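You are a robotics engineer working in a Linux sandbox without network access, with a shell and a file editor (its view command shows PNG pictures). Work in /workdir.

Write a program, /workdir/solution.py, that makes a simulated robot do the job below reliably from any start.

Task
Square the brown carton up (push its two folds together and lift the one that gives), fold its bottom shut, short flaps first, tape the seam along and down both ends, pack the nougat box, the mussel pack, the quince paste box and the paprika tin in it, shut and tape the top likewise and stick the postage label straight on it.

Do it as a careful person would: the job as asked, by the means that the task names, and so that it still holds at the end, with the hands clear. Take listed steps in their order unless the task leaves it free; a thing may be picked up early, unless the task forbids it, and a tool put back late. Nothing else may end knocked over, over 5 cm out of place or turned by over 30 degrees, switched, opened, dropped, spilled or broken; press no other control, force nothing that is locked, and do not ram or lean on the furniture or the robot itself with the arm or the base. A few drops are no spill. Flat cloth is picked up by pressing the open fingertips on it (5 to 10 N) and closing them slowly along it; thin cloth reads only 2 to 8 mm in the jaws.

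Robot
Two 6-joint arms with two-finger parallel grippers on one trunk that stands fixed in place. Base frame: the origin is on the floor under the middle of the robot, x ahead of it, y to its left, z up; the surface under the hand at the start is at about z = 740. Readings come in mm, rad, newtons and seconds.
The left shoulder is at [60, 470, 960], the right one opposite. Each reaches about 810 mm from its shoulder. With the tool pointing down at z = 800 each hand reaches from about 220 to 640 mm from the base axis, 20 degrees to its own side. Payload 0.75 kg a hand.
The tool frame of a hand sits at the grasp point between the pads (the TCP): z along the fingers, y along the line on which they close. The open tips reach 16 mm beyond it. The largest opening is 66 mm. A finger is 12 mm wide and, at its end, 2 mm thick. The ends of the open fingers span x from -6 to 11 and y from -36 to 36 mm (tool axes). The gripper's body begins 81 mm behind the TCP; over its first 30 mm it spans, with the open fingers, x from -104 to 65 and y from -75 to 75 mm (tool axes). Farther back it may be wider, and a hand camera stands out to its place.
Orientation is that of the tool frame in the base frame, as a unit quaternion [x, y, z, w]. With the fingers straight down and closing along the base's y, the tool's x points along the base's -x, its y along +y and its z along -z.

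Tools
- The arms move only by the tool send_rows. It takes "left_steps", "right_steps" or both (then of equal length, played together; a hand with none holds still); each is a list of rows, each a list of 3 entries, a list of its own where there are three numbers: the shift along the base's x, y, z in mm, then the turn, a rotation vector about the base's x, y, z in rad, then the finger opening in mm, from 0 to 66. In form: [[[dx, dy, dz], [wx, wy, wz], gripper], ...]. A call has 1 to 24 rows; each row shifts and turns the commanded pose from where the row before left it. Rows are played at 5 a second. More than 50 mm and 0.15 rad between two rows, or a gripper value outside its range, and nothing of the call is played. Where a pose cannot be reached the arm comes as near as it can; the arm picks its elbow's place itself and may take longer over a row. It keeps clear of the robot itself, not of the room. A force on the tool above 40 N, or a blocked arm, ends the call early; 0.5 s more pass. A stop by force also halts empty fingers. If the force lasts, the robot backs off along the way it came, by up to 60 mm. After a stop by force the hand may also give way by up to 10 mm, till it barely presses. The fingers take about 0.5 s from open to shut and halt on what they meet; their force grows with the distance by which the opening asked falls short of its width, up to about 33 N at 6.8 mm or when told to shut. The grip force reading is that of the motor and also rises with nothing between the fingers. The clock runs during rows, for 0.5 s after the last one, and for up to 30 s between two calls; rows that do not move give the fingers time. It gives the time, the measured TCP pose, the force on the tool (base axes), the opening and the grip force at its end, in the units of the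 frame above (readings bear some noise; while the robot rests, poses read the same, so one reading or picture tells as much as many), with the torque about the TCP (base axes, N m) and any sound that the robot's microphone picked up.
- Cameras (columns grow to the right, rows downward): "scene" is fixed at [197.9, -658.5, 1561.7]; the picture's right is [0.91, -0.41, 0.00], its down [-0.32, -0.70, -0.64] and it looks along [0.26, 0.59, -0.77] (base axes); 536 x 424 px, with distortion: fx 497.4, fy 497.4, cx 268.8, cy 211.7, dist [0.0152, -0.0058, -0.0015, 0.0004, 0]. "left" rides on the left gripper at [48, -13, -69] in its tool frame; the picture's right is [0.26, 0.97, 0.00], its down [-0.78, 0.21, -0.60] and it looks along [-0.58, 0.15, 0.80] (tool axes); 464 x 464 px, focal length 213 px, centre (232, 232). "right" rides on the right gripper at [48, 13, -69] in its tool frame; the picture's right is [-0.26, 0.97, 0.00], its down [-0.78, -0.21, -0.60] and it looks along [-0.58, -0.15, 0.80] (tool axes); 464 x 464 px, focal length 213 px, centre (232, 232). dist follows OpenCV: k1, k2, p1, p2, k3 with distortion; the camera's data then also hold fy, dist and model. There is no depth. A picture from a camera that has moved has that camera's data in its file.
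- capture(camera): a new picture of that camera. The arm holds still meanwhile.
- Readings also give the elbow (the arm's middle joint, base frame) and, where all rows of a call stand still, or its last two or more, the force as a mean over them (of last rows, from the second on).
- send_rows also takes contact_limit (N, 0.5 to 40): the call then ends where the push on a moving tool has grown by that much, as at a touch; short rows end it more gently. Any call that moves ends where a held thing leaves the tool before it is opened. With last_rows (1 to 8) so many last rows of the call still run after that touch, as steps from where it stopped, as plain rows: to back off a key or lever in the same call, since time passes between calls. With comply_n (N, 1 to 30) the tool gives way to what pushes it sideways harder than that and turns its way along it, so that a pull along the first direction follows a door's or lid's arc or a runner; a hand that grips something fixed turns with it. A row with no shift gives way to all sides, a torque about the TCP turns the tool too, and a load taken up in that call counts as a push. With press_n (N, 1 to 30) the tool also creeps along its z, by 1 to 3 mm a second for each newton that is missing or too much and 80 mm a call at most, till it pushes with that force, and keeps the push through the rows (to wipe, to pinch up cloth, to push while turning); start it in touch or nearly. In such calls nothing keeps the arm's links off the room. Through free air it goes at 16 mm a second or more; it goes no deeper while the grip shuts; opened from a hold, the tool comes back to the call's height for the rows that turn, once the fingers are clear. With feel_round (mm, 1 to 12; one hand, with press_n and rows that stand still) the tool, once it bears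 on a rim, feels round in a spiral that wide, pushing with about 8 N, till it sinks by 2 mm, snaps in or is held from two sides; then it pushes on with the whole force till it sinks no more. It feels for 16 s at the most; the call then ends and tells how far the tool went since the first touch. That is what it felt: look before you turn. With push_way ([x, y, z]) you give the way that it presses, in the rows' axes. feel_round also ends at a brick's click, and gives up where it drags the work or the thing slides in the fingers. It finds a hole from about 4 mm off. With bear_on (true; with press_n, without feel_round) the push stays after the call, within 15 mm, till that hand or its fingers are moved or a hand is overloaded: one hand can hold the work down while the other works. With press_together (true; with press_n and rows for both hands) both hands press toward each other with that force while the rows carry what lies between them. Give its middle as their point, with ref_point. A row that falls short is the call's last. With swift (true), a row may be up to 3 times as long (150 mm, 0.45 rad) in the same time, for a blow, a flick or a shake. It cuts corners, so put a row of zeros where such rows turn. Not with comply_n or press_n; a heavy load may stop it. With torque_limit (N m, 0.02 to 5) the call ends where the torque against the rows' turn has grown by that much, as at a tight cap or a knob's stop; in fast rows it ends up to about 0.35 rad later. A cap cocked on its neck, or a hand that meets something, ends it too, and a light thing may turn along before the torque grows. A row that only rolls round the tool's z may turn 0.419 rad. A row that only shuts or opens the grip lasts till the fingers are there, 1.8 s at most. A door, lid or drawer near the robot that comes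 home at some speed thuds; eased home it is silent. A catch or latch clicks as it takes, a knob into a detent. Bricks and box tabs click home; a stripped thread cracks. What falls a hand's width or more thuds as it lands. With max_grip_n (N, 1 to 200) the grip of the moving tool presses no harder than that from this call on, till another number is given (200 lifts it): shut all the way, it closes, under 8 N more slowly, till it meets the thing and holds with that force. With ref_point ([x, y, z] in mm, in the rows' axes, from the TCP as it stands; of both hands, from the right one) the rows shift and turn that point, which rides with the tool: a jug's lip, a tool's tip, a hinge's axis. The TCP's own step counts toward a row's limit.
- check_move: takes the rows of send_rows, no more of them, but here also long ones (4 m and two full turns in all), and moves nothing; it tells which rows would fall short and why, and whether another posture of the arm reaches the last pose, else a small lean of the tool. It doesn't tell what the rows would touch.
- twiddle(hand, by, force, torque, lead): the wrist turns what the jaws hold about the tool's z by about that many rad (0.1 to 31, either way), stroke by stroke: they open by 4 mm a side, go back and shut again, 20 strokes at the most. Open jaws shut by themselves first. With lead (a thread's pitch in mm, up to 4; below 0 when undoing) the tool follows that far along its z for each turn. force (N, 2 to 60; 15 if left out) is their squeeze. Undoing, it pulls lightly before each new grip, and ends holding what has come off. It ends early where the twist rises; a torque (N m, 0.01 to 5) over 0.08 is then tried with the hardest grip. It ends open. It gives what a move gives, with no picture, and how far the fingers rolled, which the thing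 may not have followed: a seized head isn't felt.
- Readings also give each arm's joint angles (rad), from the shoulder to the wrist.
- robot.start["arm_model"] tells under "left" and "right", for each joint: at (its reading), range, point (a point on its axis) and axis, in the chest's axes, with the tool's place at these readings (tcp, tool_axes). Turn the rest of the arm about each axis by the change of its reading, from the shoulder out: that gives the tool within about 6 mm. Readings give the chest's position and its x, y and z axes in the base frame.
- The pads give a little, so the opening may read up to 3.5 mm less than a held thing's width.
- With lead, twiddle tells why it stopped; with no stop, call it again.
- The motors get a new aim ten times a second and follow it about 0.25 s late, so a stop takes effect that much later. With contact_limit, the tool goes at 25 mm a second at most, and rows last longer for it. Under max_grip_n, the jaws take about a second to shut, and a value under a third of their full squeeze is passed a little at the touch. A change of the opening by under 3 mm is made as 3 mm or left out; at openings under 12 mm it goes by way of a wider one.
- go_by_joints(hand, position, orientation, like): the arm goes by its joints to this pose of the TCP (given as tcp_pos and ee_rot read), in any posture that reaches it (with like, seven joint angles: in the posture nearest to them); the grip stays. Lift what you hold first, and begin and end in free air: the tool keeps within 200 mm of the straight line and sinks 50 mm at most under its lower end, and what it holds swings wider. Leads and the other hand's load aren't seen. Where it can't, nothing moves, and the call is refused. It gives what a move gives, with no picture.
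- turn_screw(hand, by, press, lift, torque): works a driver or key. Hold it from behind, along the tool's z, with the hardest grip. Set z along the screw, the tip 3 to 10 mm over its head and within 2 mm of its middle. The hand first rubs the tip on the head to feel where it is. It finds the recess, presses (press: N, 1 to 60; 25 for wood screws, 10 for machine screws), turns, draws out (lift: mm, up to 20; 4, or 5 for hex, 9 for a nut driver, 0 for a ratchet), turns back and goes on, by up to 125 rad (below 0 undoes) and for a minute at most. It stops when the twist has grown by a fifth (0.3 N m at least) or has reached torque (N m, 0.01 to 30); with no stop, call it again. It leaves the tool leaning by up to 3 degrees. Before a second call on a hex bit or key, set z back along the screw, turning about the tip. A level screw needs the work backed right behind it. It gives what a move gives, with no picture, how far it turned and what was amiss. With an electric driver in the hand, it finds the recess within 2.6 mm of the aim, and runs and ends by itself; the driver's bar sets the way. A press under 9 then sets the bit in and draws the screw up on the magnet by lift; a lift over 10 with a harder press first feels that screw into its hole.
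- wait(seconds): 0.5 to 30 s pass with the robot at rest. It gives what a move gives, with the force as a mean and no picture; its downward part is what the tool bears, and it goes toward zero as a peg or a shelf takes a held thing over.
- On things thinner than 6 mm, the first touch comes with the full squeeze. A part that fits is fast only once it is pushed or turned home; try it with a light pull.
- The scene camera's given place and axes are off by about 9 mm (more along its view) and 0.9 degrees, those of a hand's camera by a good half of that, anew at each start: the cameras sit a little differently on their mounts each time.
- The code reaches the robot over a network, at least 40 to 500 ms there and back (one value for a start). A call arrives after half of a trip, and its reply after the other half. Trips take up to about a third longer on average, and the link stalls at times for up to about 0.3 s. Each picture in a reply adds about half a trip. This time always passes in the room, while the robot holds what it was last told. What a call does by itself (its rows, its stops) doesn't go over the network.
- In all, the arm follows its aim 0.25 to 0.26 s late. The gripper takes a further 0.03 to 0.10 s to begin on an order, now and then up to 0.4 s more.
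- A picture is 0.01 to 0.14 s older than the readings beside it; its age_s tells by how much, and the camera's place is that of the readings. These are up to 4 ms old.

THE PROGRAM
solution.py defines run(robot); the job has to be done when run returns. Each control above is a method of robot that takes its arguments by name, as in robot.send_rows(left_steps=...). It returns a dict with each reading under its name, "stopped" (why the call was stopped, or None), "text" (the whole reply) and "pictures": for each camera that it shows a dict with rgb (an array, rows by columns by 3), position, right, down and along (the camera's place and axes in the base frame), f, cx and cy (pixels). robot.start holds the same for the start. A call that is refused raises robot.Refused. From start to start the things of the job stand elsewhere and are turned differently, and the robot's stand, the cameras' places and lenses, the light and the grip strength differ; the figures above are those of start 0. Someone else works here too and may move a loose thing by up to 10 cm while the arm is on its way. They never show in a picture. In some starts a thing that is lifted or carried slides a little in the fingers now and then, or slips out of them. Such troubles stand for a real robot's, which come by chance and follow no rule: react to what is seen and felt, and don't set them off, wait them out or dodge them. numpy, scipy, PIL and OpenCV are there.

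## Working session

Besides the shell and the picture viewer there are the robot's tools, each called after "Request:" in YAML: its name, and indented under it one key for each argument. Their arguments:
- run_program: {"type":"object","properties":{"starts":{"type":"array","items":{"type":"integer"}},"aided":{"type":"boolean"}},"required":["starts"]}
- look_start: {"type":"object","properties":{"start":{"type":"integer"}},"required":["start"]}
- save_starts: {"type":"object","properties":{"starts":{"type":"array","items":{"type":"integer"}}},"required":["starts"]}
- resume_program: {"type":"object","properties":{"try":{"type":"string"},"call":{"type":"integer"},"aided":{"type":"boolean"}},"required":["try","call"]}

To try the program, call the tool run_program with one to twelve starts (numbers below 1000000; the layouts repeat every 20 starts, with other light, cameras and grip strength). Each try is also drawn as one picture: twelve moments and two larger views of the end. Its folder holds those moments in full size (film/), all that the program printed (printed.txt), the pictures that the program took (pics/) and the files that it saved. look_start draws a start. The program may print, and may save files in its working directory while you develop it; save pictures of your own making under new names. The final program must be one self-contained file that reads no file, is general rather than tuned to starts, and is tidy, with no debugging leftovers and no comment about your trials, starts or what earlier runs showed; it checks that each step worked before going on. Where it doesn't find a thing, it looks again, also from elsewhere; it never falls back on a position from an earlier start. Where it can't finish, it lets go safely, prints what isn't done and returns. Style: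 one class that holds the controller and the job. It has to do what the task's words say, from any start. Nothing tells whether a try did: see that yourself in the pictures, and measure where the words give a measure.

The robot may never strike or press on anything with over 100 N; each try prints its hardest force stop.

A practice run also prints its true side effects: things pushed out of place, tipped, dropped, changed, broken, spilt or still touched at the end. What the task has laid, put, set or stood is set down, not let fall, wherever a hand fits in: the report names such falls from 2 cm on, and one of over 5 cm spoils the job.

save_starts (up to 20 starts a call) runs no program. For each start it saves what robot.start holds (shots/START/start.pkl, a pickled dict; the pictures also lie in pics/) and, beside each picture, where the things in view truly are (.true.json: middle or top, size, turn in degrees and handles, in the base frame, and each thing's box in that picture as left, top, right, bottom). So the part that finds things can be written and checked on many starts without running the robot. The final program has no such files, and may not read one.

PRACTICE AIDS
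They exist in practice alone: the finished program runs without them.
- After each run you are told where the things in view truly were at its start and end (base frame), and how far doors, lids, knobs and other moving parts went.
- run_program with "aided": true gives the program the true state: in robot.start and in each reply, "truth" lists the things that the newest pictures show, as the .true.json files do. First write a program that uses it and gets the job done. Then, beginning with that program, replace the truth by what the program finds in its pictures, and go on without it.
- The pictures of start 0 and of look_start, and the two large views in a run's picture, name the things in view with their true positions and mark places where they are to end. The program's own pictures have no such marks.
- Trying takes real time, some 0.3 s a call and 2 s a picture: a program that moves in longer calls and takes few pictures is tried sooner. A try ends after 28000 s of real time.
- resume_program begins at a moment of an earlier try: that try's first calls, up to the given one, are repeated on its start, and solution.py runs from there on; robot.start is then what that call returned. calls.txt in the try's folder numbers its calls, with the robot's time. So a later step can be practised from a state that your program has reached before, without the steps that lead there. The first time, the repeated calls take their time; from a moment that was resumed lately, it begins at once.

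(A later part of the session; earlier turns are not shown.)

```bash
cd /workdir; cat old/st3.py; grep -n "def gun_back" -A32 old/st2.py
```

```text
def flap_touch(k,end,i,angle,side,R,reach=51,off=0):
    """TCP where closed fingers touch the flap's outer (side 1) or inner (-1) face, with the tip or with a flank on its edge."""
    f=flap(k,end,i,angle); n=side*f.out; face=f.hinge+f.out*BOARD*(side>0)+off*f.along
    z=R[...,2]; slope=np.arctan2(-z@n,-z@f.way)-np.radians(22)
    slope=np.minimum(slope,0)[...,None]
    return tip_pose(face+FLAP*f.way-(FLAP-reach)*(f.way*np.cos(slope)+n*np.sin(slope)),n,R)
def sides_of(k,end):
    top,s,v,up=top_frame(k,end); return {'left':FRONT,'right':BACK} if wall(k,FRONT).out@v>0 else {'left':BACK,'right':FRONT}
def spread(d,k,to=-95):
    top,s,v,up=top_frame(k,TOP); side=sides_of(k,TOP); B={}; A=[15,15,0,-15,-30,-45,-60,-75,to]
    for h in SIDE:
        R,t,a,ro=tool_options([15,22,30,38],heading(v*SIDE[h])+np.array([-30,-15,0,15,30]))
        P=[flap_touch(k,TOP,side[h],b,-1,R) for b in A]; P[0]=P[0]+50*up; P+=[P[-1]+60*up+15*v*-SIDE[h],P[-1]+110*up]
        B[h]=d.choose(h,np.stack(P,1),R[:,None],cost=t/10+np.abs(a-heading(v*SIDE[h]))/40+(ro==0)*2,opening=0,ignore=(f'carton flap 1{side[h]}','arm'),want=12,least=0)
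        say(h,t[B[h].index],a[B[h].index],ro[B[h].index])
    say('apart',d.clearance('left',B['left'].q[:3],0,ignore=('carton',),other=B['right'].q[1]))
    d.verbose=False
    for h in ('right','left'): d.travel(h,B[h].q[0],grip=0)
    go=lambda js,step=10:d.follow({h:d.line(h,B[h].pos[js],step=step) for h in SIDE})
    d.settle(*SIDE); go([1],20); d.verbose=True
    for js in ([2,3,4],[5,6],[7,8]): go(js); d.state()
    d.call('wait',seconds=3); go([9,10],15); return d.state(tag='free')
def p1(d):
    k=d.state(); d.shift('left',120*Z); d.shift('right',120*Z); k=spread(d,k); d.ck('spread')
    say([(n,t) for n,t in d.truth.items() if 'carton' not in n])
GOODS={'nougat box':(135,52,22),'mussel pack':(100,56,28),'quince paste box':(70,50,36),'paprika tin':(48,38,66)}
def good(d,n):
    t=d.truth[n]; d.world[n]=box(t['centre'],GOODS[n],spin(Z,t['yaw']+90*(n[0]=='q'))); return d.world[n]
def grasps(size,pitches,offsets):
    p,o,ro=grid(pitches,offsets,[0,180]); R=spin(Z,ro)@spin(Y,p)@frame(-Z,x=-X)
    tip=o[:,None]*X+((size[2]/2-max(13,size[2]/3))+6*np.abs(np.sin(np.radians(p))))[:,None]*Z
    return tip-R@TIP,R,np.abs(p)/15+np.abs(o)/12
def held(g,P,R): return g.centre+P@g.rot.T,g.rot@R
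def pick(d,h,n,b,P,R,force=15):
    g=d.world[n]; d.verbose=False; d.travel(h,b.q[0],grip=66); d.glide(h,b.pos[1]); d.settle(h); d.verbose=True; d.glide(h,b.pos[2],step=10)
    d.set_grip(h,0,rows=5,max_grip_n=force); say('   grasp force',d.now[h+'_grasp_force']); d.world.pop(n); d.load[h]=fill(box(-P@R,2*g.half,R.T),12); d.glide(h,b.pos[0],step=15); d.verbose=False
def release(d,h,n,g,gap,back):
    d.set_grip(h,gap); d.load[h]=np.zeros((0,4)); d.world[n]=g; d.glide(h,back,step=15)
def relay(d,n,spot):
    g=d.world[n]; P,R,c=grasps(GOODS[n],[-40,-25,-12,0,12,25,40],[0]); p0,R0=held(g,P,R); p1,R1=held(spot,P,R)
    b=d.choose('left',np.stack([p0+70*Z,p0+25*Z,p0,p1+60*Z,p1+12*Z,p1],1),np.stack([R0]*3+[R1]*3,1),cost=c,opening=66,touch=(n,'parcel board','table'),want=10,least=0,leap=[2]); i=b.index
    say(n,'left',I(R[i][:,2]*100),'room %.0f'%b.room); pick(d,'left',n,b,P[i],R[i]); d.travel('left',b.q[3]); d.glide('left',b.pos[4]); d.settle('left'); d.verbose=True
    d.glide('left',b.pos[5]-2*Z,step=5); release(d,'left',n,spot,66,b.pos[3]); d.verbose=False
    d.travel('left',inverse('left',vec(330,250,1000),frame(-Z,x=-X)))
def pack(d,k,n,a,w):
    top,s,v,up=top_frame(k,TOP); size=vec(*GOODS[n]); g=d.world[n]; floor=top*[1,1,0]+(TABLE+2*BOARD)*Z
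    P,R,c=grasps(size,[-16,-8,0,8,16],[-16,-8,0,8,16]); i,roll,fl=grid(np.arange(len(P)),[12,16,20,24] if abs(a)>30 else [0],[0,180]); P,R,c=P[i],R[i],c[i]
    sg=np.sign(a); T=spin(v,-sg*roll); edge=floor+(a-sg*size[1]/2)*s+w*v
    Rg=T@np.column_stack([v,-s,up])@spin(Z,fl); cg=edge+T@(sg*size[1]/2*s+size[2]/2*up)
    p1=cg+np.einsum('nij,nj->ni',Rg,P); R1=Rg@R; p0,R0=held(g,P,R); inn=-sg*8*s
    b=d.choose('right',np.stack([p0+70*Z,p0+25*Z,p0,p1+190*Z+inn,p1+110*Z+inn,p1+30*Z+inn/2,p1],1),np.stack([R0]*3+[R1]*4,1),cost=c+roll/8,opening=size[1]+8,touch=(n,'table','parcel','carton flap 0'),want=12,least=-5,leap=[2]); i=b.index
    say(n,'right',I(P[i]),I(R[i][:,2]*100),roll[i],'room %.0f'%b.room,'x',I(R1[i][:,0]*100)); pick(d,'right',n,b,P[i],R[i]); d.travel('right',b.q[3]); d.glide('right',b.pos[4]); d.settle('right'); d.verbose=True
    d.glide('right',b.pos[5],step=12); d.settle('right'); d.glide('right',b.pos[6],step=8); d.state('right'); say('   ',d.truth[n],'want',I(cg[i]))
    release(d,'right',n,box(floor+a*s+w*v+size[2]/2*up,size,np.column_stack([v,-s,up])),min(size[1]+10,66),b.pos[5:2:-1]); k=d.state('right'); t=d.truth[n]; say('   in',I((t['centre']-floor)@np.column_stack([s,v,up])),t['yaw'],t['tilt']); return k
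def p2(d):
    k=d.state(); d.verbose=False
    for n in GOODS: good(d,n)
    d.world.pop('postage label',0); d.travel('left',inverse('left',vec(330,250,1000),frame(-Z,x=-X))); k=move_by_flap(d,k,(380,-235),0,TOP,sides_of(k,TOP)['right']); d.ck('moved')
    for n,a,w in (('nougat box',-63,0),('mussel pack',65,0),('quince paste box',0,28),('paprika tin',0,-40)):
        d.travel('right',inverse('right',vec(330,-300,1020),frame(-Z,x=-X)))
        relay(d,n,box((380,0,TABLE+GOODS[n][2]/2),GOODS[n],spin(Z,10))); sp=d.world[n]; d.state()
        if d.now['t']!=d.robot.start['t']: say('   staged',d.truth[n]); good(d,n)
        k=pack(d,k,n,a,w)
        d.ck(n)
def shut(d,k,end):
    top,s,v,up=top_frame(k,end); side=sides_of(k,end); B={}; a0=min(k.flaps[end,[FRONT,BACK]])
    A=np.r_[a0-20,a0-20,np.linspace(a0,90,10)]
    for h,tilts,az in (('left',[45,52,60],heading(-v)+np.array([0,15,30])),('right',[35,45,55],heading(v)+np.array([-30,-15,0]))):
        R,t,a,ro=tool_options(tilts,az); P=[flap_touch(k,end,side[h],b,1,R,52)-4*up*(b==90) for b in A]; P[0]=P[0]-50*R[...,2]
        if h=='left':
            for dz in (15,0): P.append(tip_pose(top-50*s-18*v+dz*up,up,R))
        B[h]=d.choose(h,np.stack(P,1),R[:,None],cost=np.abs(t-(60 if h=='left' else 45))/10+np.abs(a-heading(v*SIDE[h]))/40,opening=0,ignore=(f'carton flap {end}','arm'),touch=('carton wall',),want=12,least=0)
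        say(h,t[B[h].index],a[B[h].index],ro[B[h].index])
    d.verbose=False
    for h in ('right','left'): d.travel(h,B[h].q[0],grip=0)
    go=lambda js,step=10:d.follow({h:d.line(h,B[h].pos[js],step=step) for h in SIDE})
    d.settle(*SIDE); go([1],20); d.verbose=True
    for js in ([2,3,4,5],[6,7,8],[9,10,11]): go(js); d.state()
    d.glide('left',[B['left'].pos[11]+15*up,B['left'].pos[12],B['left'].pos[13]],step=12); d.press({'left':-15*up}); d.state()
    d.shift('right',90*up-40*v); d.rep('left'); return d.state('scene','right')
def tape(d,k,end):
    top,s,v,up=top_frame(k,end); E=LENGTH/2+BOARD; h='right'; d.point[h]=(ROLLER-GRIP)@GRIP_ROT; off=np.zeros(2)
    G=lambda a,z,l:gun_pose(top+(a+off[0])*s+(z+off[1])*up,l,s,up)
    def at():
        p,R=d.pose(h); r=p+R@d.point[h]-top; return vec(r@s,r@up,r@v)
    def go(*W,step=8,push=None):
        ok=d.glide(h,np.array([G(*w)[0] for w in W]),np.array([G(*w)[1] for w in W]),step=step,push=push); e=[E*np.sign(W[-1][0]),0,0]
        say('   roller',I(vec(*W[-1][:2])-e[:2]),'->',I(at()-e),'F',I(d.force(h)),'M',d.now['right_moment'],'gap',d.gap(h)); assert ok
    W=[(E+40,40,0),(E+30,-58,0),(E+12,0,0),(30,12,15),(-10,12,28),(-40,12,42),(-70,12,50),(-E,12,58),(-E-12,-55,58),(-E-12,-55,46),(-E-12,-55,35)]
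    b=d.choose(h,np.array([[G(*w)[0] for w in W]]),np.array([[G(*w)[1] for w in W]]),ignore=('carton','arm'),least=-50); say(b.q[[0,-2]],b.room)
    d.verbose=False; d.travel(h,b.q[0]); go((E+30,-58,0),step=20); d.settle(h); d.state('right')
    go((E+20,-58,0)); go((E+10,-58,0),step=2,push=-6.5*s); off[0]=at()[0]-E-12
    go((E+10,-30,0)); go((E+10,-2,0)); d.state()
    go((E+15,4,0),(E+12,18,2),(E,24,4),push=0*s); go((E-8,18,5)); go((E-8,10,5),step=2,push=-7*up); off[1]=at()[1]-12; d.state('scene','right')
    go((30,10,15),step=12)
    pl,Rl=d.goal('left'); d.press({'left':0*up},2); d.glide('left',[pl+17*up,pl+17*up+70*v,pl+70*v],step=12); d.press({'left':-15*up},2)
    go((-10,10,28),(-40,10,42),(-E+14,10,58),step=12,push=-4*up); off[1]=at()[1]-12; d.state()
    go((-E+2,12,58),(-E-14,14,58),(-E-24,0,58),(-E-24,-14,58),push=0*s); go((-E-10,-14,58),step=2,push=5*s); off[0]=at()[0]+E+12; d.state('scene','right')
    go((-E-10,-54,58)); go((-E-10,-54,46),(-E-10,-52,35)); go((-E-35,-50,38),push=0*s); d.point[h]=TIP
    d.press({'left':0*up},2); d.shift('left',60*up+30*v); d.travel('left',inverse('left',vec(380,150,1050),frame(tilted(20,-60),x=-X)))
    d.shift('right',vec(-10,0,110)); gun_back(d); d.state()
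    peek(d,'right',top+E*s-20*up,unit(-s+.5*v-.7*up),170)
def p3(d):
    k=d.state(); d.verbose=False; d.set_grip('right',66,max_grip_n=200); d.set_grip('left',66,max_grip_n=200)
    k=move_by_flap(d,k,(375,-165),-20,TOP,sides_of(k,TOP)['right'])
    k=crease(d,'right',k,TOP,RIGHT,to=147); k=crease(d,'right',k,TOP,LEFT,to=152); d.ck('creased')
    k=shut(d,k,TOP); d.ck('shut'); take_gun(d); d.ck('gun'); tape(d,k,TOP); d.ck('taped')
def p4(d):
    k=d.state(); top,s,v,up=top_frame(k,TOP); E=108.7; d.verbose=False
    for n in GOODS: d.world.pop(n,0)
    peek(d,'right',top-E*s-30*up,unit(s+.7*v-.9*up),170)
    peek(d,'right',vec(700,-250,830),unit(vec(1,0,-.6)),230)
    peek(d,'left',vec(410,203,823),unit(vec(-.3,-1,-.35)),150)
    peek(d,'left',vec(390,203,823),unit(vec(0,-.3,-1)),160); d.ck('seen')
def tape(d,k,end,down=56):
    top,s,v,up=top_frame(k,end); E=LENGTH/2+BOARD; h='right'; d.point[h]=(ROLLER-GRIP)@GRIP_ROT
    G=lambda a,z,l:gun_pose(top+a*s+z*up,l,s,up)
    def at():
        p,R=d.pose(h); r=p+R@d.point[h]-top; return vec(r@s,r@up,r@v)
    def go(*W,step=8,push=None):
        ok=d.glide(h,np.array([G(*w)[0] for w in W]),np.array([G(*w)[1] for w in W]),step=step,push=push); e=[E*np.sign(W[-1][0]),0,0]
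        say('   roller',I(vec(*W[-1][:2])-e[:2]),'->',I(at()-e),'F',I(d.force(h)),'M',d.now['right_moment'],'gap',d.gap(h),d.now.get('heard','')); assert ok
        return d.now.get('heard','')
    def creep(sg,z,lean):
        for a in range(14,-20,-4):
            if 'rip' in go((sg*(E+a),z,lean)): break
        go((sg*(E+a-3),z,lean)); return sg*(E+a-3)
    W=[(E+40,40,0),(E+30,-58,0),(E+12,0,0),(30,12,15),(-10,12,28),(-40,12,42),(-70,12,50),(-E,12,58),(-E-12,-55,58),(-E-12,-55,46),(-E-12,-55,35)]
    b=d.choose(h,np.array([[G(*w)[0] for w in W]]),np.array([[G(*w)[1] for w in W]]),ignore=('carton','arm'),least=-50); say(b.q[[0,-2]],b.room)
    d.verbose=False; d.travel(h,b.q[0]); go((E+30,-down,0),step=20); d.settle(h)
    a=creep(1,-down,0); go((a,-30,0)); go((a,-2,0))
    go((E+14,6,0),(E+12,20,2),(E,26,4),(E-10,22,5)); go((E-10,8,5),step=4,push=-6*up)
    go((30,8,15),step=12)
    pl,Rl=d.goal('left'); d.press({'left':0*up},2); d.glide('left',[pl+17*up,pl+17*up+70*v,pl+70*v],step=12); d.press({'left':-15*up},2)
    go((-10,8,28),(-40,8,42),(-E+8,8,58),step=12,push=-5*up)
    go((-E+4,16,58),push=0*s); go((-E-14,18,58),(-E-24,4,58),(-E-22,-14,58)); a=creep(-1,-14,58)
    go((a,-35,58)); go((a,-down,58)); go((a,-down,50)); go((a,-down,43)); go((a,-down,35)); go((-E-35,-50,38)); d.point[h]=TIP
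    d.press({'left':0*up},2); d.shift('left',60*up+30*v); d.travel('left',inverse('left',vec(380,150,1050),frame(tilted(20,-60),x=-X)))
    d.shift('right',vec(-10,0,110)); gun_back(d); d.state()
    peek(d,'right',top+E*s-20*up,unit(-s+.5*v-.7*up),170); peek(d,'right',top-E*s-30*up,unit(s+.7*v-.9*up),170)
def p5(d):
    k=d.state(); d.verbose=False
    k=move_by_flap(d,k,(375,-165),160,BOTTOM,sides_of(k,BOTTOM)['right'])
    k=shut(d,k,BOTTOM); d.ck('shut'); take_gun(d); d.ck('gun'); tape(d,k,BOTTOM); d.ck('taped')
def shove(d,k,xy,yaw,F=12):
    top,s,v,up=top_frame(k,TOP); W=WIDTH/2+BOARD; d.verbose=False; c0=k.pos+10*Z; c1=vec(*xy,c0[2]); dy=wrap(yaw-heading(s),180); S={}
    for h,tilts,gap in (('left',[45,55,65],0),('right',[35,45,55],66)):
        R,t,a,ro=tool_options(tilts,heading(v*SIDE[h])+np.array([0,15,30] if h=='left' else [0])); P=[];RR=[]
        for f,g,z in ((0,30,60),(0,12,0),(0,-3,0),(1,-3,0),(1,20,0),(1,35,60)):
            T=spin(Z,dy*f); n=T@v*-SIDE[h]; Rr=T@R if h=='right' else R; P.append(tip_pose(c0+(c1-c0)*f+(W+g)*n+z*Z,n,Rr,gap)); RR.append(Rr)
        S[h]=b=d.choose(h,np.stack(P,1),np.stack(RR,1),cost=np.abs(t-50)/10,opening=gap,ignore=('carton',)); d.travel(h,b.q[0],grip=gap)
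    go=lambda j,n:d.together({h:(b.pos[j],b.rot[j]) for h,b in S.items()},n)
    go(1,4); d.settle(*SIDE); d.verbose=True; go(2,3); d.press({'left':-F*v,'right':F*v}); go(3,10); d.press({h:0*v for h in SIDE}); go(4,2); go(5,3); return st(d,changed(k,pos=c1-10*Z,rot=spin(Z,dy)@k.rot))
def take_label(d,alpha=75,tilt=65):
    t=d.truth['postage label']; f=d.truth['label feeder']; c=vec(*t['centre']); way=spin(Z,t['yaw']+90)@X; way*=np.sign(way@(vec(*f['centre'])-c)); side=np.cross(Z,way)
    d.world.pop('postage label',0); z=tilted(tilt,heading(way)+alpha); R=frame(z,y=Z)@spin(Z,vec(0,180)); tip=c-(57-13)*way-np.sign(alpha)*(38-15)*side; P=tip-R@TIP
    b=d.choose('left',np.stack([P-45*z+10*Z,P-35*z*[1,1,0],P,P+10*Z-15*way,P+60*Z-30*way],1),R[:,None],opening=26,least=-5); d.verbose=False
    d.travel('left',b.q[0],grip=26); d.glide('left',b.pos[1]); d.settle('left'); d.verbose=True; d.glide('left',b.pos[2],step=8); d.settle('left')
    def see(): d.state('scene','left','right'); say('   ',d.truth['postage label'])
    peek(d,'right',c-40*way,unit(vec(-.1,1,-.45)),260); see(); d.set_grip('left',0,rows=4); see(); d.glide('left',b.pos[3],step=5); see(); d.glide('left',b.pos[4],step=8); see()
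    d.label=Record(pos=(c-b.pos[2])@b.rot[2],rot=b.rot[2].T@np.column_stack([way,side,Z]))
def p6(d):
    k=d.state(); k=shove(d,k,(365,-95),-5); d.ck('shoved'); take_label(d); d.ck('label')
def lay_label(d,k):
    top,s,v,up=top_frame(k,TOP); L=d.label; d.verbose=False; c=top+30*v; Rl=np.column_stack([-s,-v,up]); R=Rl@L.rot.T; P=c-R@L.pos+3*up
    tip=P+R@TIP; away=unit((tip-c)*[1,1,0])
    def see(*cams):
        d.state(*cams); t=d.truth['postage label']; say('    label',I((t['centre']-top)@np.column_stack([s,v,up])),'yaw %.0f'%wrap(t['yaw']-90-heading(s),180),t['tilt'],vec(*t['foot_top_z'])-top[2])
    d.shift('left',80*Z); peek(d,'right',c+30*up,unit(v*1-.3*s-.5*up),270)
    d.glide('left',P+120*up-16*away,R,step=15); d.settle('left'); see('scene','right'); d.ck('above')
    for z,a in ((85,16),(65,16),(45,10),(25,4),(10,1),(0,0)):
        d.glide('left',P+z*up-a*away,step=6); see('right')
    d.ck('down'); d.set_grip('left',12); see('right','left'); d.glide('left',P+2*up-35*R[:,2]*[1,1,0],step=5); see('right','left'); d.shift('left',60*up+30*v); see('scene','right')
def p7(d):
    k=d.state(); lay_label(d,k); d.ck('laid')
70:def gun_back(d,G=vec(459,-477,777),Rg=np.eye(3)):
71-    off=vec(0,2,-2,4,-4,6,-6); R=(spin(Z,off)@Rg@GRIP_ROT)[:,None]; P=G+Rg@GRIP; d.verbose=False
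72-    b=d.choose('right',np.array([[P+100*Z,P+20*Z,P-3*Z]]),R,cost=np.abs(off)/2,opening=30,touch=('gun','table'),least=-20); say('gun yaw',off[b.index])
73-    d.travel('right',b.q[0],pace=.7); d.glide('right',b.pos[1]); d.settle('right'); d.verbose=True; d.glide('right',b.pos[2],step=6); d.set_grip('right',60,rows=4)
74-    d.load['right']=np.zeros((0,4)); d.world.update(gun_boxes(G,Rg)); d.glide('right',[P+vec(-10,0,40),P+vec(-20,0,110)])
75-def tape6(d):
76-    k=d.state(); top,s,v,up=top_frame(k,BOTTOM); E=LENGTH/2+BOARD; d.verbose=False
77-    d.travel('left',inverse('left',vec(380,150,1050),frame(tilted(20,-60),x=-X)))
78-    d.shift('right',vec(-10,0,100)); gun_back(d); d.state(); d.ck('gunback')
79-    peek(d,'right',top+E*s-20*up,unit(-s+.5*v-.7*up),170); peek(d,'right',top-E*s-20*up,unit(s+.5*v-.7*up),170)
80-def tape7(d):
81-    k=d.state(); end=BOTTOM; top,s,v,up=top_frame(k,end); E=LENGTH/2+BOARD; h='right'
82-    G=lambda a,z,l,side=0:gun_pose(top+a*s+z*up+side*v,l,s,up)
83-    def go(*W,step=8,cams=('scene',)):
84-        d.glide(h,np.array([G(*w)[0] for w in W]),np.array([G(*w)[1] for w in W]),step=step)
85-        d.state(*cams); t=d.truth['red tape gun']; p,R=d.pose(h); Rg=R@GRIP_ROT.T; say('    gun',I((np.array(t['centre'])-p)@Rg+GRIP),'|',I((np.array(t['handles'][0])-p)@Rg+GRIP),d.now['right_moment'],t['centre'],t['handles'])
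86-    d.shift('left',-5*up); go((E+20,-62,0))
87-    for a in (12,8,4,0,-4): go((E+a,-62,0),step=4)
88-    for z in (-45,-25,-5): go((E-2,z,0))
89-    d.ck('up')
90-def tape8(d):
91-    k=d.state(); end=BOTTOM; top,s,v,up=top_frame(k,end); E=LENGTH/2+BOARD; h='right'
92-    G=lambda a,z,l,side=0:gun_pose(top+a*s+z*up+side*v,l,s,up)
93-    def at():
94-        p,R=d.pose(h); r=p+R@GRIP_ROT.T@(ROLLER-GRIP)-top; return r@s,r@up,r@v
95-    def go(*W,step=8):
96-        d.glide(h,np.array([G(*w)[0] for w in W]),np.array([G(*w)[1] for w in W]),step=step); say('   roller',I(vec(*W[-1][:2])-[E*np.sign(W[-1][0]),0]),'->',I(vec(*at())-[E*np.sign(W[-1][0]),0,0]),d.now['right_moment'])
97-    go((E+2,6,2),(E-4,7,5),(E-20,3,8)); go((30,2,15),step=12)
98-    pl,Rl=d.goal('left'); d.glide('left',[pl+27*up,pl+27*up+70*v,pl+70*v],step=12)
99-    go((-10,2,28),(-40,2,42),(-E+10,2,58),step=12); go((-E-6,4,58),(-E-10,-4,58),(-E-8,-12,58)); go((-E+4,-14,58)); go((-E+5,-58,58))
100-    go((-E+5,-56,46),(-E+5,-54,35)); go((-E-25,-50,38)); d.verbose=False
101-    d.shift('left',60*up+30*v); d.travel('left',inverse('left',vec(380,150,1050),frame(tilted(20,-60),x=-X)))
102-    d.shift('right',vec(-10,0,100)); gun_back(d); d.state()
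```

```bash
cd /workdir; cat src/14_match.py src/16_shapes.py
```

```text
def edge_fields(view):
    """Three ever sharper maps of how surely an edge runs through each pixel, by its doubled angle."""
    smooth = cv2.GaussianBlur(view.tone, (0, 0), 0.6)
    across, down = (cv2.Sobel(smooth, cv2.CV_32F, 1 - k, k) / 8 for k in range(2))
    xx, yy, xy = ((a * b).sum(-1) for a, b in ((across, across), (down, down), (across, down)))
    field = np.stack([xx - yy, 2 * xy], -1) * (view.clear / (xx + yy + 0.03 ** 2))[..., None]
    return [np.dstack([cv2.GaussianBlur(field, (0, 0), blur), view.clear]) for blur in (3.0, 1.5, 0.7)]


def strokes(starts, ends, step=9.0):
    """Points along straight edges, each with the edge's direction: rows of six numbers."""
    rows = []
    for start, end in zip(np.array(starts, float), np.array(ends, float)):
        count = max(int(norm(end - start) / step), 1)
        part = (np.arange(count)[:, None] + 0.5) / count
        rows.append(np.hstack([start + part * (end - start), np.tile(unit(end - start), (count, 1))]))
    return np.vstack(rows)


def box_edges(b, step=9.0):
    """The edges of a box; those of a thin one are the rim of its middle plane."""
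    half = np.where(b.half < 2.5, 0, b.half)
    corners = np.unique(np.array(list(itertools.product((-1, 1), repeat=3))) * half, axis=0)
    pairs = np.array([(p, q) for p, q in itertools.combinations(corners, 2) if (p != q).sum() == 1])
    return strokes(*(pairs @ b.rot.T + b.centre).swapaxes(0, 1), step)


def ring(centre, radius):
    corners = vec(*centre) + radius * spin(Z, np.arange(0, 361, 12.0)) @ X
    return strokes(corners[:-1], corners[1:], radius)


def spots(colour, xs, ys, z):
    """Places on a level face, each with the tones that it should show and their spread."""
    points = plane(xs, ys, z).reshape(-1, 3)
    return np.hstack([points, np.tile(np.ravel(COLOURS[colour]), (len(points), 1))])


def hidden(points, eye, boxes):
    """Which points lie behind one of the boxes as seen from eye."""
    way = unit(eye - points)
    result = np.zeros(points.shape[:-1], bool)
    for b in boxes:
        start, slope = (points + 6 * way - b.centre) @ b.rot, way @ b.rot + 1e-9
        first, last = np.sort([(side * (b.half + 0.3) - start) / slope for side in (-1, 1)], 0)
        result |= np.maximum(first.max(-1), 0) < last.min(-1)
    return result


def edge_votes(view, points, ways, level):
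    """How well edges show at points of the world (-1 to 1), and whether the view can tell."""
    pixels = project(view, points)
    way = project(view, points + ways) - pixels
    x, y = way[..., 0], way[..., 1]
    field = sample(view.edges[level], pixels)
    return (field[..., 0] * (y * y - x * x) - field[..., 1] * 2 * x * y) / (x * x + y * y + 1e-3), field[..., 2]


def colour_votes(view, points, colours):
    """How well points of the world show their colours (0 to 1), and whether the view can tell."""
    pixels = project(view, points)
    off = (sample(view.tone, pixels) - colours[..., :3]) / colours[..., 3:]
    known = sample(view.clear, pixels) * ((view.pos - points)[..., 2] > 0.35 * norm(view.pos - points))
    return known * np.exp(-0.5 * (off * off).sum(-1)), known


def placed(points, places, shift=True):
    """Points of a thing at each of its places, which are rows of x, y, z and yaw."""
    turned = points @ np.swapaxes(about(2, np.radians(places[..., 3])), -1, -2)
    return turned + places[..., None, :3] * shift


def agreement(shape, places, views, level, near=None):
    """How well a shape's edges and colours show at each of its places.

    What each view can see of the shape is worked out for the place near; without it, only what
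    shows from above is used.
    """
    sums = np.zeros((4, len(places)))
    for view in views:
        eye = 1e5 * Z if near is None else (view.pos - near[:3]) @ spin(Z, near[3])
        edges, marks = (rows[~hidden(rows[:, :3], eye, shape.boxes)] for rows in (shape.edges, shape.spots))
        if near is None:
            edges = edges[::len(edges) // 40 + 1]
        votes = edge_votes(view, placed(edges[:, :3], places), placed(edges[:, 3:], places, False), level)
        sums += np.array([vote.sum(-1) for vote in votes + colour_votes(view, placed(marks[:, :3], places), marks[:, 3:])])
    return sums[0] / (sums[1] + 0.2 * len(shape.edges)), sums[2] / (sums[3] + 0.3 * len(shape.spots) + 1e-6)


def best_views(shape, place, views, count=8):
    """The views that show a thing best."""
    points = placed(shape.edges[:, :3], place)
    worth = [sample(v.clear, project(v, points)).mean() * v.focal[0] / max(norm(v.pos - place[:3]), 250) for v in views]
    return [views[i] for i in np.argsort(worth)[::-1][:count] if worth[i] > 0]


def refine(shape, place, views, height=False, first=0):
    """Moves a shape from a rough place to where it fits best; gives the place and how well it fits."""
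    views = best_views(shape, place, views)
    degree = np.degrees(1 / norm(shape.edges[:, :2]).mean())
    moves = np.column_stack(grid(*[[0, -1, 1]] * 2, [0, -1, 1] if height else [0], [0, -degree, degree]))
    for level, step in ((0, 5.0), (1, 2.0), (2, 1.0), (2, 0.4))[first:]:
        for _ in range(8):
            edge, colour = agreement(shape, place + step * moves, views, level, place)
            best = np.argmax(edge + 0.3 * colour * (level == 0))
            place = place + step * moves[best]
            if not best:
                break
    return Record(place=place, edge=edge[best], colour=colour[best], score=edge[best] + 0.6 * colour[best])


def search(shape, views, low, high, z, yaws, tries=4):
    """The best fit of a shape whose origin lies within a level rectangle."""
    step = np.clip(norm(shape.edges[:, :2]).mean() / 8, 7, 12)
    places = np.column_stack(grid(np.arange(low[0], high[0], step), np.arange(low[1], high[1], step), [z], yaws))
    marks = shape.spots[::len(shape.spots) // 8 + 1]
    if len(places) > 3000:
        votes = np.sum([colour_votes(v, placed(marks[:, :3], places), marks[:, 3:]) for v in views], 0)
        places = places[np.argsort((votes[0] / (votes[1] + 0.5)).sum(-1))[-3000:]]
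    edge, colour = agreement(shape, places, views, 0)
    score, fits = edge + 0.3 * colour, []
    for _ in range(tries):
        place = places[np.argmax(score)]
        fits.append(refine(shape, place, views))
        score[(norm(places[:, :2] - place[:2]) < 2.5 * step) & (np.abs(places[:, 3] - place[3]) < 25)] = -1
    return max(fits, key=lambda fit: fit.score)

def solid(size, colour, step=9.0):
    """The shape of a box that stands on its origin."""
    b = box((0, 0, size[2] / 2), size)
    xs, ys = (np.linspace(6 - half, half - 6, count) for half, count in zip(b.half, (5, 3)))
    return Record(boxes=[b], edges=box_edges(b, step), spots=spots(colour, xs, ys, size[2]))


def gun_shape():
    """The tape gun on its side, with its origin at the height of its middle."""
    boxes = gun_boxes(np.zeros(3), np.eye(3))
    rim = [ring((35, 9, 27), 54), ring((35, 9, 27), 38)]
    marks = [spots("red", [-140, -110, -80, -50], [-18], 14), spots("red", [15, 55], [-11, 29], 29),
             spots("orange", [-11, 81], [9], 29), spots("orange", [35], [-37, 55], 29)]
    return Record(boxes=[box((35, 9, 0), (76, 76, 52)), boxes["gun handle"]], spots=np.vstack(marks),
                  edges=np.vstack(rim + [box_edges(boxes["gun handle"])]))


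def label_shape():
    """The label; its x points from the free end to the yellow band."""
    band = strokes([(40, -38, 0)], [(40, 38, 0)])
    marks = [spots("white", [-50, -15, 15], [-34, 34], 0), spots("yellow", [48], [-33, 0, 33], 0),
             spots("slate", [0, 65], [-48, 48], 0)]
    return Record(boxes=[], edges=np.vstack([box_edges(box((0, 0, 0), LABEL + (0,)), 6), band]), spots=np.vstack(marks))


def flat_shape():
    """The flat carton; its x points from the fold at the short upper wall to the other fold."""
    long, wide, top = (LENGTH + WIDTH) / 2, HINGE[0] + FLAP, 2 * BOARD
    slots = strokes([(WIDTH - long, s * HINGE[0], top) for s in (-1, 1)], [(WIDTH - long, s * wide, top) for s in (-1, 1)], 4)
    return Record(boxes=[], edges=np.vstack([box_edges(box((0, 0, top), (2 * long, 2 * wide, 0)), 12), slots]),
                  spots=spots("card", np.linspace(-160, 160, 5), [-105, 0, 105], top))


def tray_shape(size, inside=None):
    """A white board or basin on the wooden table, by its upper rim."""
    edges = box_edges(box((0, 0, size[2]), (size[0], size[1], 0)), 14)
    rim = edges[::3]
    outward = np.abs(rim[:, [4, 3, 5]]) * np.sign(rim[:, :3])
    marks = [np.hstack([rim[:, :3] + outward * by, np.tile(np.ravel(COLOURS[colour]), (len(rim), 1))])
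             for colour, by in ((("white", -6), ("wood", 12)) if inside is None else (("white", -5),))]
    if inside:
        marks.append(spots(inside, [-30, 0, 30], [-40, 0, 40], size[2] - 10))
    return Record(boxes=[], edges=edges, spots=np.vstack(marks))


def leaflet_box(place):
    """The leaflet that leans back from its lower edge at place."""
    rot = spin(Z, place[3]) @ spin(Y, -60.5)
    return box(place[:3] + rot @ vec(152, 0, -10), (304, 423, 20), rot)


def leaflet_shape():
    b = leaflet_box(np.zeros(4))
    marks = spots("white", [12, 150], [-200, -100, 0, 100, 200], 0)
    marks[:, :3] = marks[:, :3] @ b.rot.T
    return Record(boxes=[], edges=box_edges(box(b.rot[:, 0] * 152, (304, 423, 0), b.rot), 14), spots=marks)


def table_edge_shape():
    return Record(boxes=[], edges=strokes([(0, -400, 0)], [(0, 400, 0)], 20),
                  spots=spots("wood", [10], np.linspace(-400, 400, 15), 0))
```

```bash
cd /workdir; cat dev.py vt.py fake.py last.sh; cat shots/6/pics/000_scene.true.json 2>/dev/null | head -c 2500; ls shots/6 shots/6/pics; sed -n 1,45p src/12_vision.py
```

```text
import sys, glob, pickle, time, traceback, os
sys.path.insert(0,'/workdir')
import build
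exec(compile(build.source(),'/workdir/core.py','exec'))
open('/workdir/core.py','w').write(build.source())
np.set_printoptions(suppress=True,precision=2,linewidth=200)
DQS={4:{'right':[1.8,.8,-.7,-4.1,-.6,2.3],'left':[.6,.3,-.8,-3.0,1.8,.3]},6:{'right':[.3,-.8,1.2,.3,-2.1,-.6],'left':[.5,.5,-.7,-1.3,.3,-.5]}}
_log=None
def say(*a):
    global _log
    if _log is None: _log=open('log.txt','w')
    print(*a,file=_log,flush=True)
I=lambda v:' '.join('%.0f'%x for x in np.ravel(v))
def carton_truth(truth,old=None):
    T={t['name'].replace('brown carton ',''):t for t in truth}
    ths=[T[n]['now'] if n[0] in 'lr' else 180-T[n]['now'] for n in T if n.endswith(' wall')]
    if not ths and old is None: return None
    th=ths[0] if ths else old.angle; e=vec(np.cos(np.radians(th)),0,np.sin(np.radians(th))); m=vec(e[2],0,-e[0])
    C={'front':-72.5*e-1.85*Z,'back':72.5*e+1.85*Z,'left':-105*X-1.85*m,'right':105*X+1.85*m}
    P,Q=[],[]
    for n,t in T.items():
        w=n.split()
        if n=='brown carton': P.append(C['front']);Q.append(t['centre'])
        elif n.endswith(' wall'): P.append(C[w[0]]);Q.append(t['centre'])
        elif n.endswith(' flap'): P.append(C[w[0]]+Y*(48.5 if w[0] in('front','back') else 45)*(1 if w[1]=='top' else -1));Q.append(t['pivot'])
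    P,Q=np.array(P),np.array(Q,float)
    if len(P)<3: return None
    R=Rotation.align_vectors(Q-Q.mean(0),P-P.mean(0))[0].as_matrix(); c=Q.mean(0)-R@P.mean(0)
    F=np.zeros((2,4)) if old is None else old.flaps.copy(); seen=np.zeros((2,4),bool)
    for n,t in T.items():
        if n.endswith(' flap'): ij=int(n.split()[1]=='top'),'frbl'.index(n[0]); F[ij]=t['now']; seen[ij]=True
    return Record(pos=c,rot=R,angle=th,flaps=F,seen=seen,res=np.abs(P@R.T+c-Q).max())
class Dev(Packer):
    verbose=True
    def __init__(s,robot,start=None):
        s.n=0; s.truth={}; s.last_truth=[]
        Packer.__init__(s,robot); s.take(robot.start)
        if start in DQS: s.offset={h:np.radians(DQS[start][h]) for h in SIDE}
        st=robot.start
        if st['t']>0:
            for f in sorted(glob.glob('/workdir/runs/*/ck_%.2f.pkl'%st['t']))[::-1]:
                d=pickle.load(open(f,'rb'))
                if 'now' in d and all(np.allclose(d['now'][h+'_tcp_pos'],st[h+'_tcp_pos'],atol=.5) for h in SIDE):
                    d.pop('now'); s.__dict__.update(d); say('loaded',f); break
            else: print('NO CHECKPOINT'); raise SystemExit
    def setup(s): pass
    def sync(s):
        for h in SIDE: s.by_joints(h,s.joints(h))
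    def ck(s,name=''):
        s.call('wait',seconds=.5)
        d={k:v for k,v in s.__dict__.items() if k not in('robot',)}
        pickle.dump(d,open('ck_%.2f.pkl'%s.now['t'],'wb')); print('CK',name,s.n); say('CK',name,'call',s.n,'t',s.now['t'])
    def take(s,r):
        if r.get('truth'): s.last_truth=r['truth']
        for t in r.get('truth',[]): s.truth[t['name']]=t
    def call(s,name,**kw):
        try: r=Packer.call(s,name,**kw)
        except s.robot.Refused as e: say('  REFUSED',name,e); raise
        s.n+=1
        if name=='capture': s.take(r)
        if r.get('stopped'): say('  STOPPED',r['stopped'][:110])
        for k in r:
            if 'heard' in k or 'out of reach' in k: say('  !',k[:30],r[k])
        return r
    def rep(s,*hs,tag=''):
        out=[]
        for h in hs:
            p,R=s.pose(h); pc,Rc=s.goal(h)
            out.append(f"{h[0]} {I(p)} e {I(p-pc)} F {I(s.force(h))}"+(f" gap {s.gap(h)}" if s.grip[h]<66 else ''))
        say(f"[{s.n}]",tag,' | '.join(out))
    def follow(s,paths,*a,**k):
        r=Packer.follow(s,paths,*a,**k)
        if s.verbose: s.rep(*paths)
        return r
    def state(s,*cams,tag=''):
        tr=[]
        for c in cams or ('scene',): s.call('capture',camera=c); tr+=s.last_truth
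        k=carton_truth(tr,getattr(s,'k',None))
        if k is None: say('   no carton'); return s.k
        say('   ',tag,'th %.1f'%k.angle,'c',I(k.pos),'u',k.rot[:,0],'a',k.rot[:,1],' | '.join(' '.join('%.0f'%v if ok else '.' for v,ok in zip(*r)) for r in zip(k.flaps,k.seen)))
        s.k=k; s.world.update(carton_boxes(k)); return k
    def true_world(s):
        for n,t in s.truth.items():
            if 'size' in t and 'centre' in t and 'carton' not in n and 'label'!=n[-5:]: s.world[n]=box(t['centre'],t['size'],spin(Z,t['yaw']))
    def world6(s):
        s.true_world()
        s.world['leaflet']=box((770,-180,873),(193,420,265)); s.world['basin']=box((770,225,800),(220,310,120))
        s.world.pop('red tape gun',0); s.world.update(gun_boxes(vec(459,-477,777),np.eye(3))); s.world['gun board']=box((459,-477,744),(330,150,8))
def why(d,h,q,opening=None,touch=(),ignore=()):
    c,r,soft=d.balls(h,q,opening); out=[]
    for n,b in d.world.items():
        if n.startswith(tuple(ignore)): continue
        f=soft if n.startswith(tuple(touch)) else 0; D=box_distance(b,c[...,f:,:])-r[f:]; j,m=np.unravel_index(D.argmin(),D.shape)
        p,R=forward(h,q[j]); out.append((D.min(),n,j,I((c[j,m+f]-p)@R)))
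    return '; '.join('%s %.0f @%d (%s)'%(n,x,j,l) for x,n,j,l in sorted(out)[:2])
_choose=Packer.choose
def choose_dev(s,hand,pos,rot,cost=0.0,want=20.0,least=3.0,leap=(),**c):
    b=_choose(s,hand,pos,rot,cost,want,least,leap,**c)
    if b is None: say('   no option')
    elif b.room<want-3: say('   tight:',why(s,hand,b.q,**c))
    return b
Dev.choose=choose_dev
exec(open('/workdir/dev.py').read())
from mont import mont
def arm_balls(h,q,gap):
    f,b=hand_balls(h,gap); l=np.vstack([f,b]); e,w,p,R=links(h,q); part=np.linspace(0,1,8)[:,None]
    return np.vstack([p+l[:,:3]@R.T,e+part*(w-e),shoulder(h)+part*(e-shoulder(h))]),np.r_[l[:,3]*1.05+3,np.full(8,42.),np.full(8,55.)]
def load(run):
    D=pickle.load(open(glob.glob('/workdir/runs/%s/survey.pkl'%run)[0],'rb')); V=[]; T={}
    for d in D:
        p=d['pic']; c=d['cam']; v=Record(camera=c,rgb=p['rgb'],focal=vec(p['f'],p.get('fy',p['f'])),centre=vec(p['cx'],p['cy']),pos=np.array(p['position']),rot=np.column_stack([p['right'],p['down'],p['along']]))
        if 'dist' in p: v.rgb=cv2.undistort(v.rgb,np.array([[v.focal[0],0,v.centre[0]],[0,v.focal[1],v.centre[1]],[0,0,1]]),np.array(p['dist']))
        if c in SIDE: tp,tR=d['pose'][c]; v.mount=(v.pos-tp)@tR,tR.T@v.rot; v.joints=d['q'][c]
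        else: v.mount=v.pos,v.rot
        B=[arm_balls(h,d['q'][h],66) for h in SIDE]; v.clear=open_sight(v,np.vstack([b[0] for b in B]),np.concatenate([b[1] for b in B])); V.append(v)
        for t in d['truth']: T[t['name']]=t
    return V,T
def cal(s):
    V,T=load('08[012]_start%d'%s); f='/workdir/v/cal%d.pkl'%s
    if not os.path.exists(f): P=matches(V); pickle.dump((P,)+calibrate(V,P),open(f,'wb'))
    P,E,pts=pickle.load(open(f,'rb'))
    for v in V: v.pos,v.rot=true_camera(v,E[v.camera])
    return V,T,E,pts,P
def ready(s):
    V,T,E,pts,P=cal(s)
    for cam in ('left','right','scene'):
        W=colour_cast([v for v in V if v.camera==cam]).astype('f')
        for v in V:
            if v.camera==cam: v.tone=tones(v.rgb)-W; v.edges=edge_fields(v)
    return V,T,E,pts
# offline dry run of solution.py from a checkpoint, with an ideal robot
import sys,pickle,glob,numpy as np
exec(open('/workdir/solution.py').read())
ck=sorted(glob.glob('/workdir/runs/%s*/ck_*.pkl'%sys.argv[1]),key=lambda f:float(f.split('ck_')[1][:-4]))[int(sys.argv[2]) if len(sys.argv)>2 else -1]
class Fake:
    class Refused(Exception): pass
    def __init__(s): s.start=pickle.load(open(ck,'rb'))['now']
def call(s,name,**kw):
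    s.n+=1; r=dict(s.now); r['stopped']=None
    for h in SIDE:
        p,R=forward(h,s.aim[h]); r[h+'_tcp_pos']=p.tolist(); r[h+'_ee_rot']=Rotation.from_matrix(R).as_quat().tolist(); r[h+'_joint angles']=np.insert(s.aim[h],2,0).tolist()
    s.now=r; return r
Dev.call=call; Dev.state=lambda s,*a,**k:s.k; Dev.ck=lambda s,n='':None
_log=sys.stdout
run(Fake())
#!/bin/bash
# usage: last.sh [cols scale glob]  -> prints log of newest run, montage of its pictures in v/a.png
R=${R:-$(ls -d /workdir/runs/*/ | sort | tail -1)}; echo $R; grep -v '^\[{' $R/log.txt | cut -c1-${W:-170} | tail -${N:-80}
cd $R/pics; F=$(ls ${3:-*.png} | grep -v ^000_ | tail -${M:-12}); [ -n "$F" ] && python3 /workdir/mont.py /workdir/v/a.png ${1:-4} ${2:-0.8} $F
{"time_s": 0.0, "things": [{"name": "brown carton", "centre": [431.0, -128.0, 742.0], "size": [210.0, 96.0, 4.0], "yaw": -90.0, "tilt": 0, "foot_top_z": [740.0, 743.0]}, {"name": "nougat box", "centre": [572.0, 200.0, 759.0], "size": [135.0, 52.0, 22.0], "yaw": 87.0, "tilt": 0, "foot_top_z": [748.0, 770.0], "box": [243, 108, 289, 160]}, {"name": "brown carton inside", "top": [388.0, -128.0, 816.0], "size": [198.0, 133.0], "yaw": -90.0}, {"name": "mussel pack", "centre": [486.0, 193.0, 762.0], "size": [100.0, 56.0, 28.0], "yaw": 82.0, "tilt": 0, "foot_top_z": [748.0, 776.0], "box": [222, 132, 261, 177]}, {"name": "quince paste box", "centre": [398.0, 326.0, 766.0], "size": [50.0, 70.0, 36.0], "yaw": 81.0, "tilt": 0, "foot_top_z": [748.0, 784.0], "box": [177, 122, 200, 149]}, {"name": "paprika tin", "centre": [518.0, 315.0, 781.0], "size": [48.0, 38.0, 66.0], "yaw": 91.0, "tilt": 0, "foot_top_z": [748.0, 814.0], "box": [216, 94, 234, 126]}, {"name": "postage label", "centre": [372.0, 203.0, 823.0], "size": [76.0, 114.0, 0.0], "yaw": 85.0, "tilt":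 0, "foot_top_z": [822.0, 824.0], "box": [178, 145, 228, 193]}, {"name": "label feeder", "centre": [346.0, 206.0, 785.0], "size": [120.0, 118.0, 75.0], "yaw": 85.0, "tilt": 0, "foot_top_z": [748.0, 823.0], "box": [156, 145, 224, 215]}, {"name": "brown carton left bottom flap", "centre": [349.0, -95.0, 748.0], "handles": [[321.0, -118.0, 749.0]], "moves": "turns", "axis": [0.0, -1.0, 0.03], "pivot": [386.0, -95.0, 748.0], "now": 0.0, "shut_open": [90.0, 0.0], "box": [276, 283, 299, 306]}, {"name": "brown carton front bottom flap", "centre": [345.0, -128.0, 742.0], "handles": [[317.0, -94.0, 742.0]], "moves": "turns", "axis": [0.0, 1.0, 0.0], "pivot": [382.0, -128.0, 742.0], "now": 0.0, "shut_open": [90.0, 0.0], "box": [280, 292, 299, 332]}, {"name": "brown carton left wall", "centre": [431.0, -95.0, 748.0], "moves": "turns", "axis": [-1.0, 0.0, 0.0], "pivot": [431.0, -168.0, 749.0], "now": 2.0, "shut_open": [90.0, 0.0], "box": [281, 228, 329, 291]}, {"name": "parcel board", "centre": [451.0, 246.0, 744.0], "size": [235.0, 330.0, 8.0], "yaw": 85.0, "tilt": 0, "foot_top_z": [740.0, 748.0], "box": [143, 88, 294, 217]}, {"name": "brown carton left top flap", "centre": [512.0, -95.0, 748.0], "handles": [[540.0, -95.0, 748.0]], "moves": "turns", "axis": [0.0, 1.0, -0.03], "pivot": [475.0, -95.0, 748.0], "now": 0.0, "shut_open": [90.0, 0.0], "box": [295, 215, 350, 267]}, {"name": "brown carton back bottom flap", "centre": [3shots/6:
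pics
start.pkl

shots/6/pics:
000_left.json
000_left.png
000_left.true.json
000_right.json
000_right.png
000_right.true.json
000_scene.json
000_scene.png
000_scene.true.json

def project(view, points):
    local = (points - view.pos) @ view.rot
    return view.centre + view.focal * local[..., :2] / np.maximum(local[..., 2:], 1e-3)


def sights(view, pixels):
    """The directions in which pixels look, in the camera's own axes."""
    return unit(np.insert((pixels - view.centre) / view.focal, 2, 1.0, axis=-1))


def sample(image, pixels):
    """An image's values at any array of pixel places; zero outside it."""
    flat = np.clip(pixels, -5, 5000).astype(np.float32).reshape(-1, 2)
    rows = np.resize(flat, (len(flat) // 1000 + 1, 1000, 2))
    values = cv2.remap(image, rows, None, cv2.INTER_LINEAR)
    return values.reshape((-1,) + image.shape[2:])[:len(flat)].reshape(pixels.shape[:-1] + image.shape[2:])


def plane(xs, ys, z):
    """Points of a level plane, with x along the rows and y along the columns."""
    return np.stack(np.meshgrid(xs, ys, [z], indexing="ij"), -1)[:, :, 0].astype(float)


def open_sight(view, centres, radii):
    """1 where the picture is clear of some balls, else 0."""
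    height, width = view.rgb.shape[:2]
    ways = sights(view, plane(np.arange(1.5, width, 4), np.arange(1.5, height, 4), 0)[..., :2]) @ view.rot.T
    to = centres - view.pos
    outside = norm(to) > radii + 5
    to, radii = to[outside], radii[outside]
    clear = (ways @ to.T < np.sqrt(norm(to) ** 2 - radii ** 2)).all(-1).T
    clear = cv2.resize(clear.astype(np.float32), (width, height), interpolation=cv2.INTER_NEAREST)
    return cv2.erode(clear, np.ones((7, 7)), borderValue=0)


def features(view, step=1.25):
    """Keypoints of a picture, found where it is laid out flat on the table: pixels, places, descriptors."""
    points = plane(np.arange(100, 1000, step), np.arange(-900, 650, step), TABLE + 20)
    pixels = project(view, points)
    grey = sample(cv2.cvtColor(view.rgb, cv2.COLOR_RGB2GRAY), pixels)
    steep = (view.pos - points)[..., 2] > 0.45 * norm(view.pos - points)
    mask = cv2.erode((steep & (sample(view.clear, pixels) > 0.99)).astype(np.uint8), np.ones((9, 9)))
    sift = cv2.SIFT_create(1500, contrastThreshold=0.02)
    keys = {key.pt: cv2.KeyPoint(*key.pt, key.size, 0, key.response, key.octave) for key in sift.detect(grey, mask)}
```

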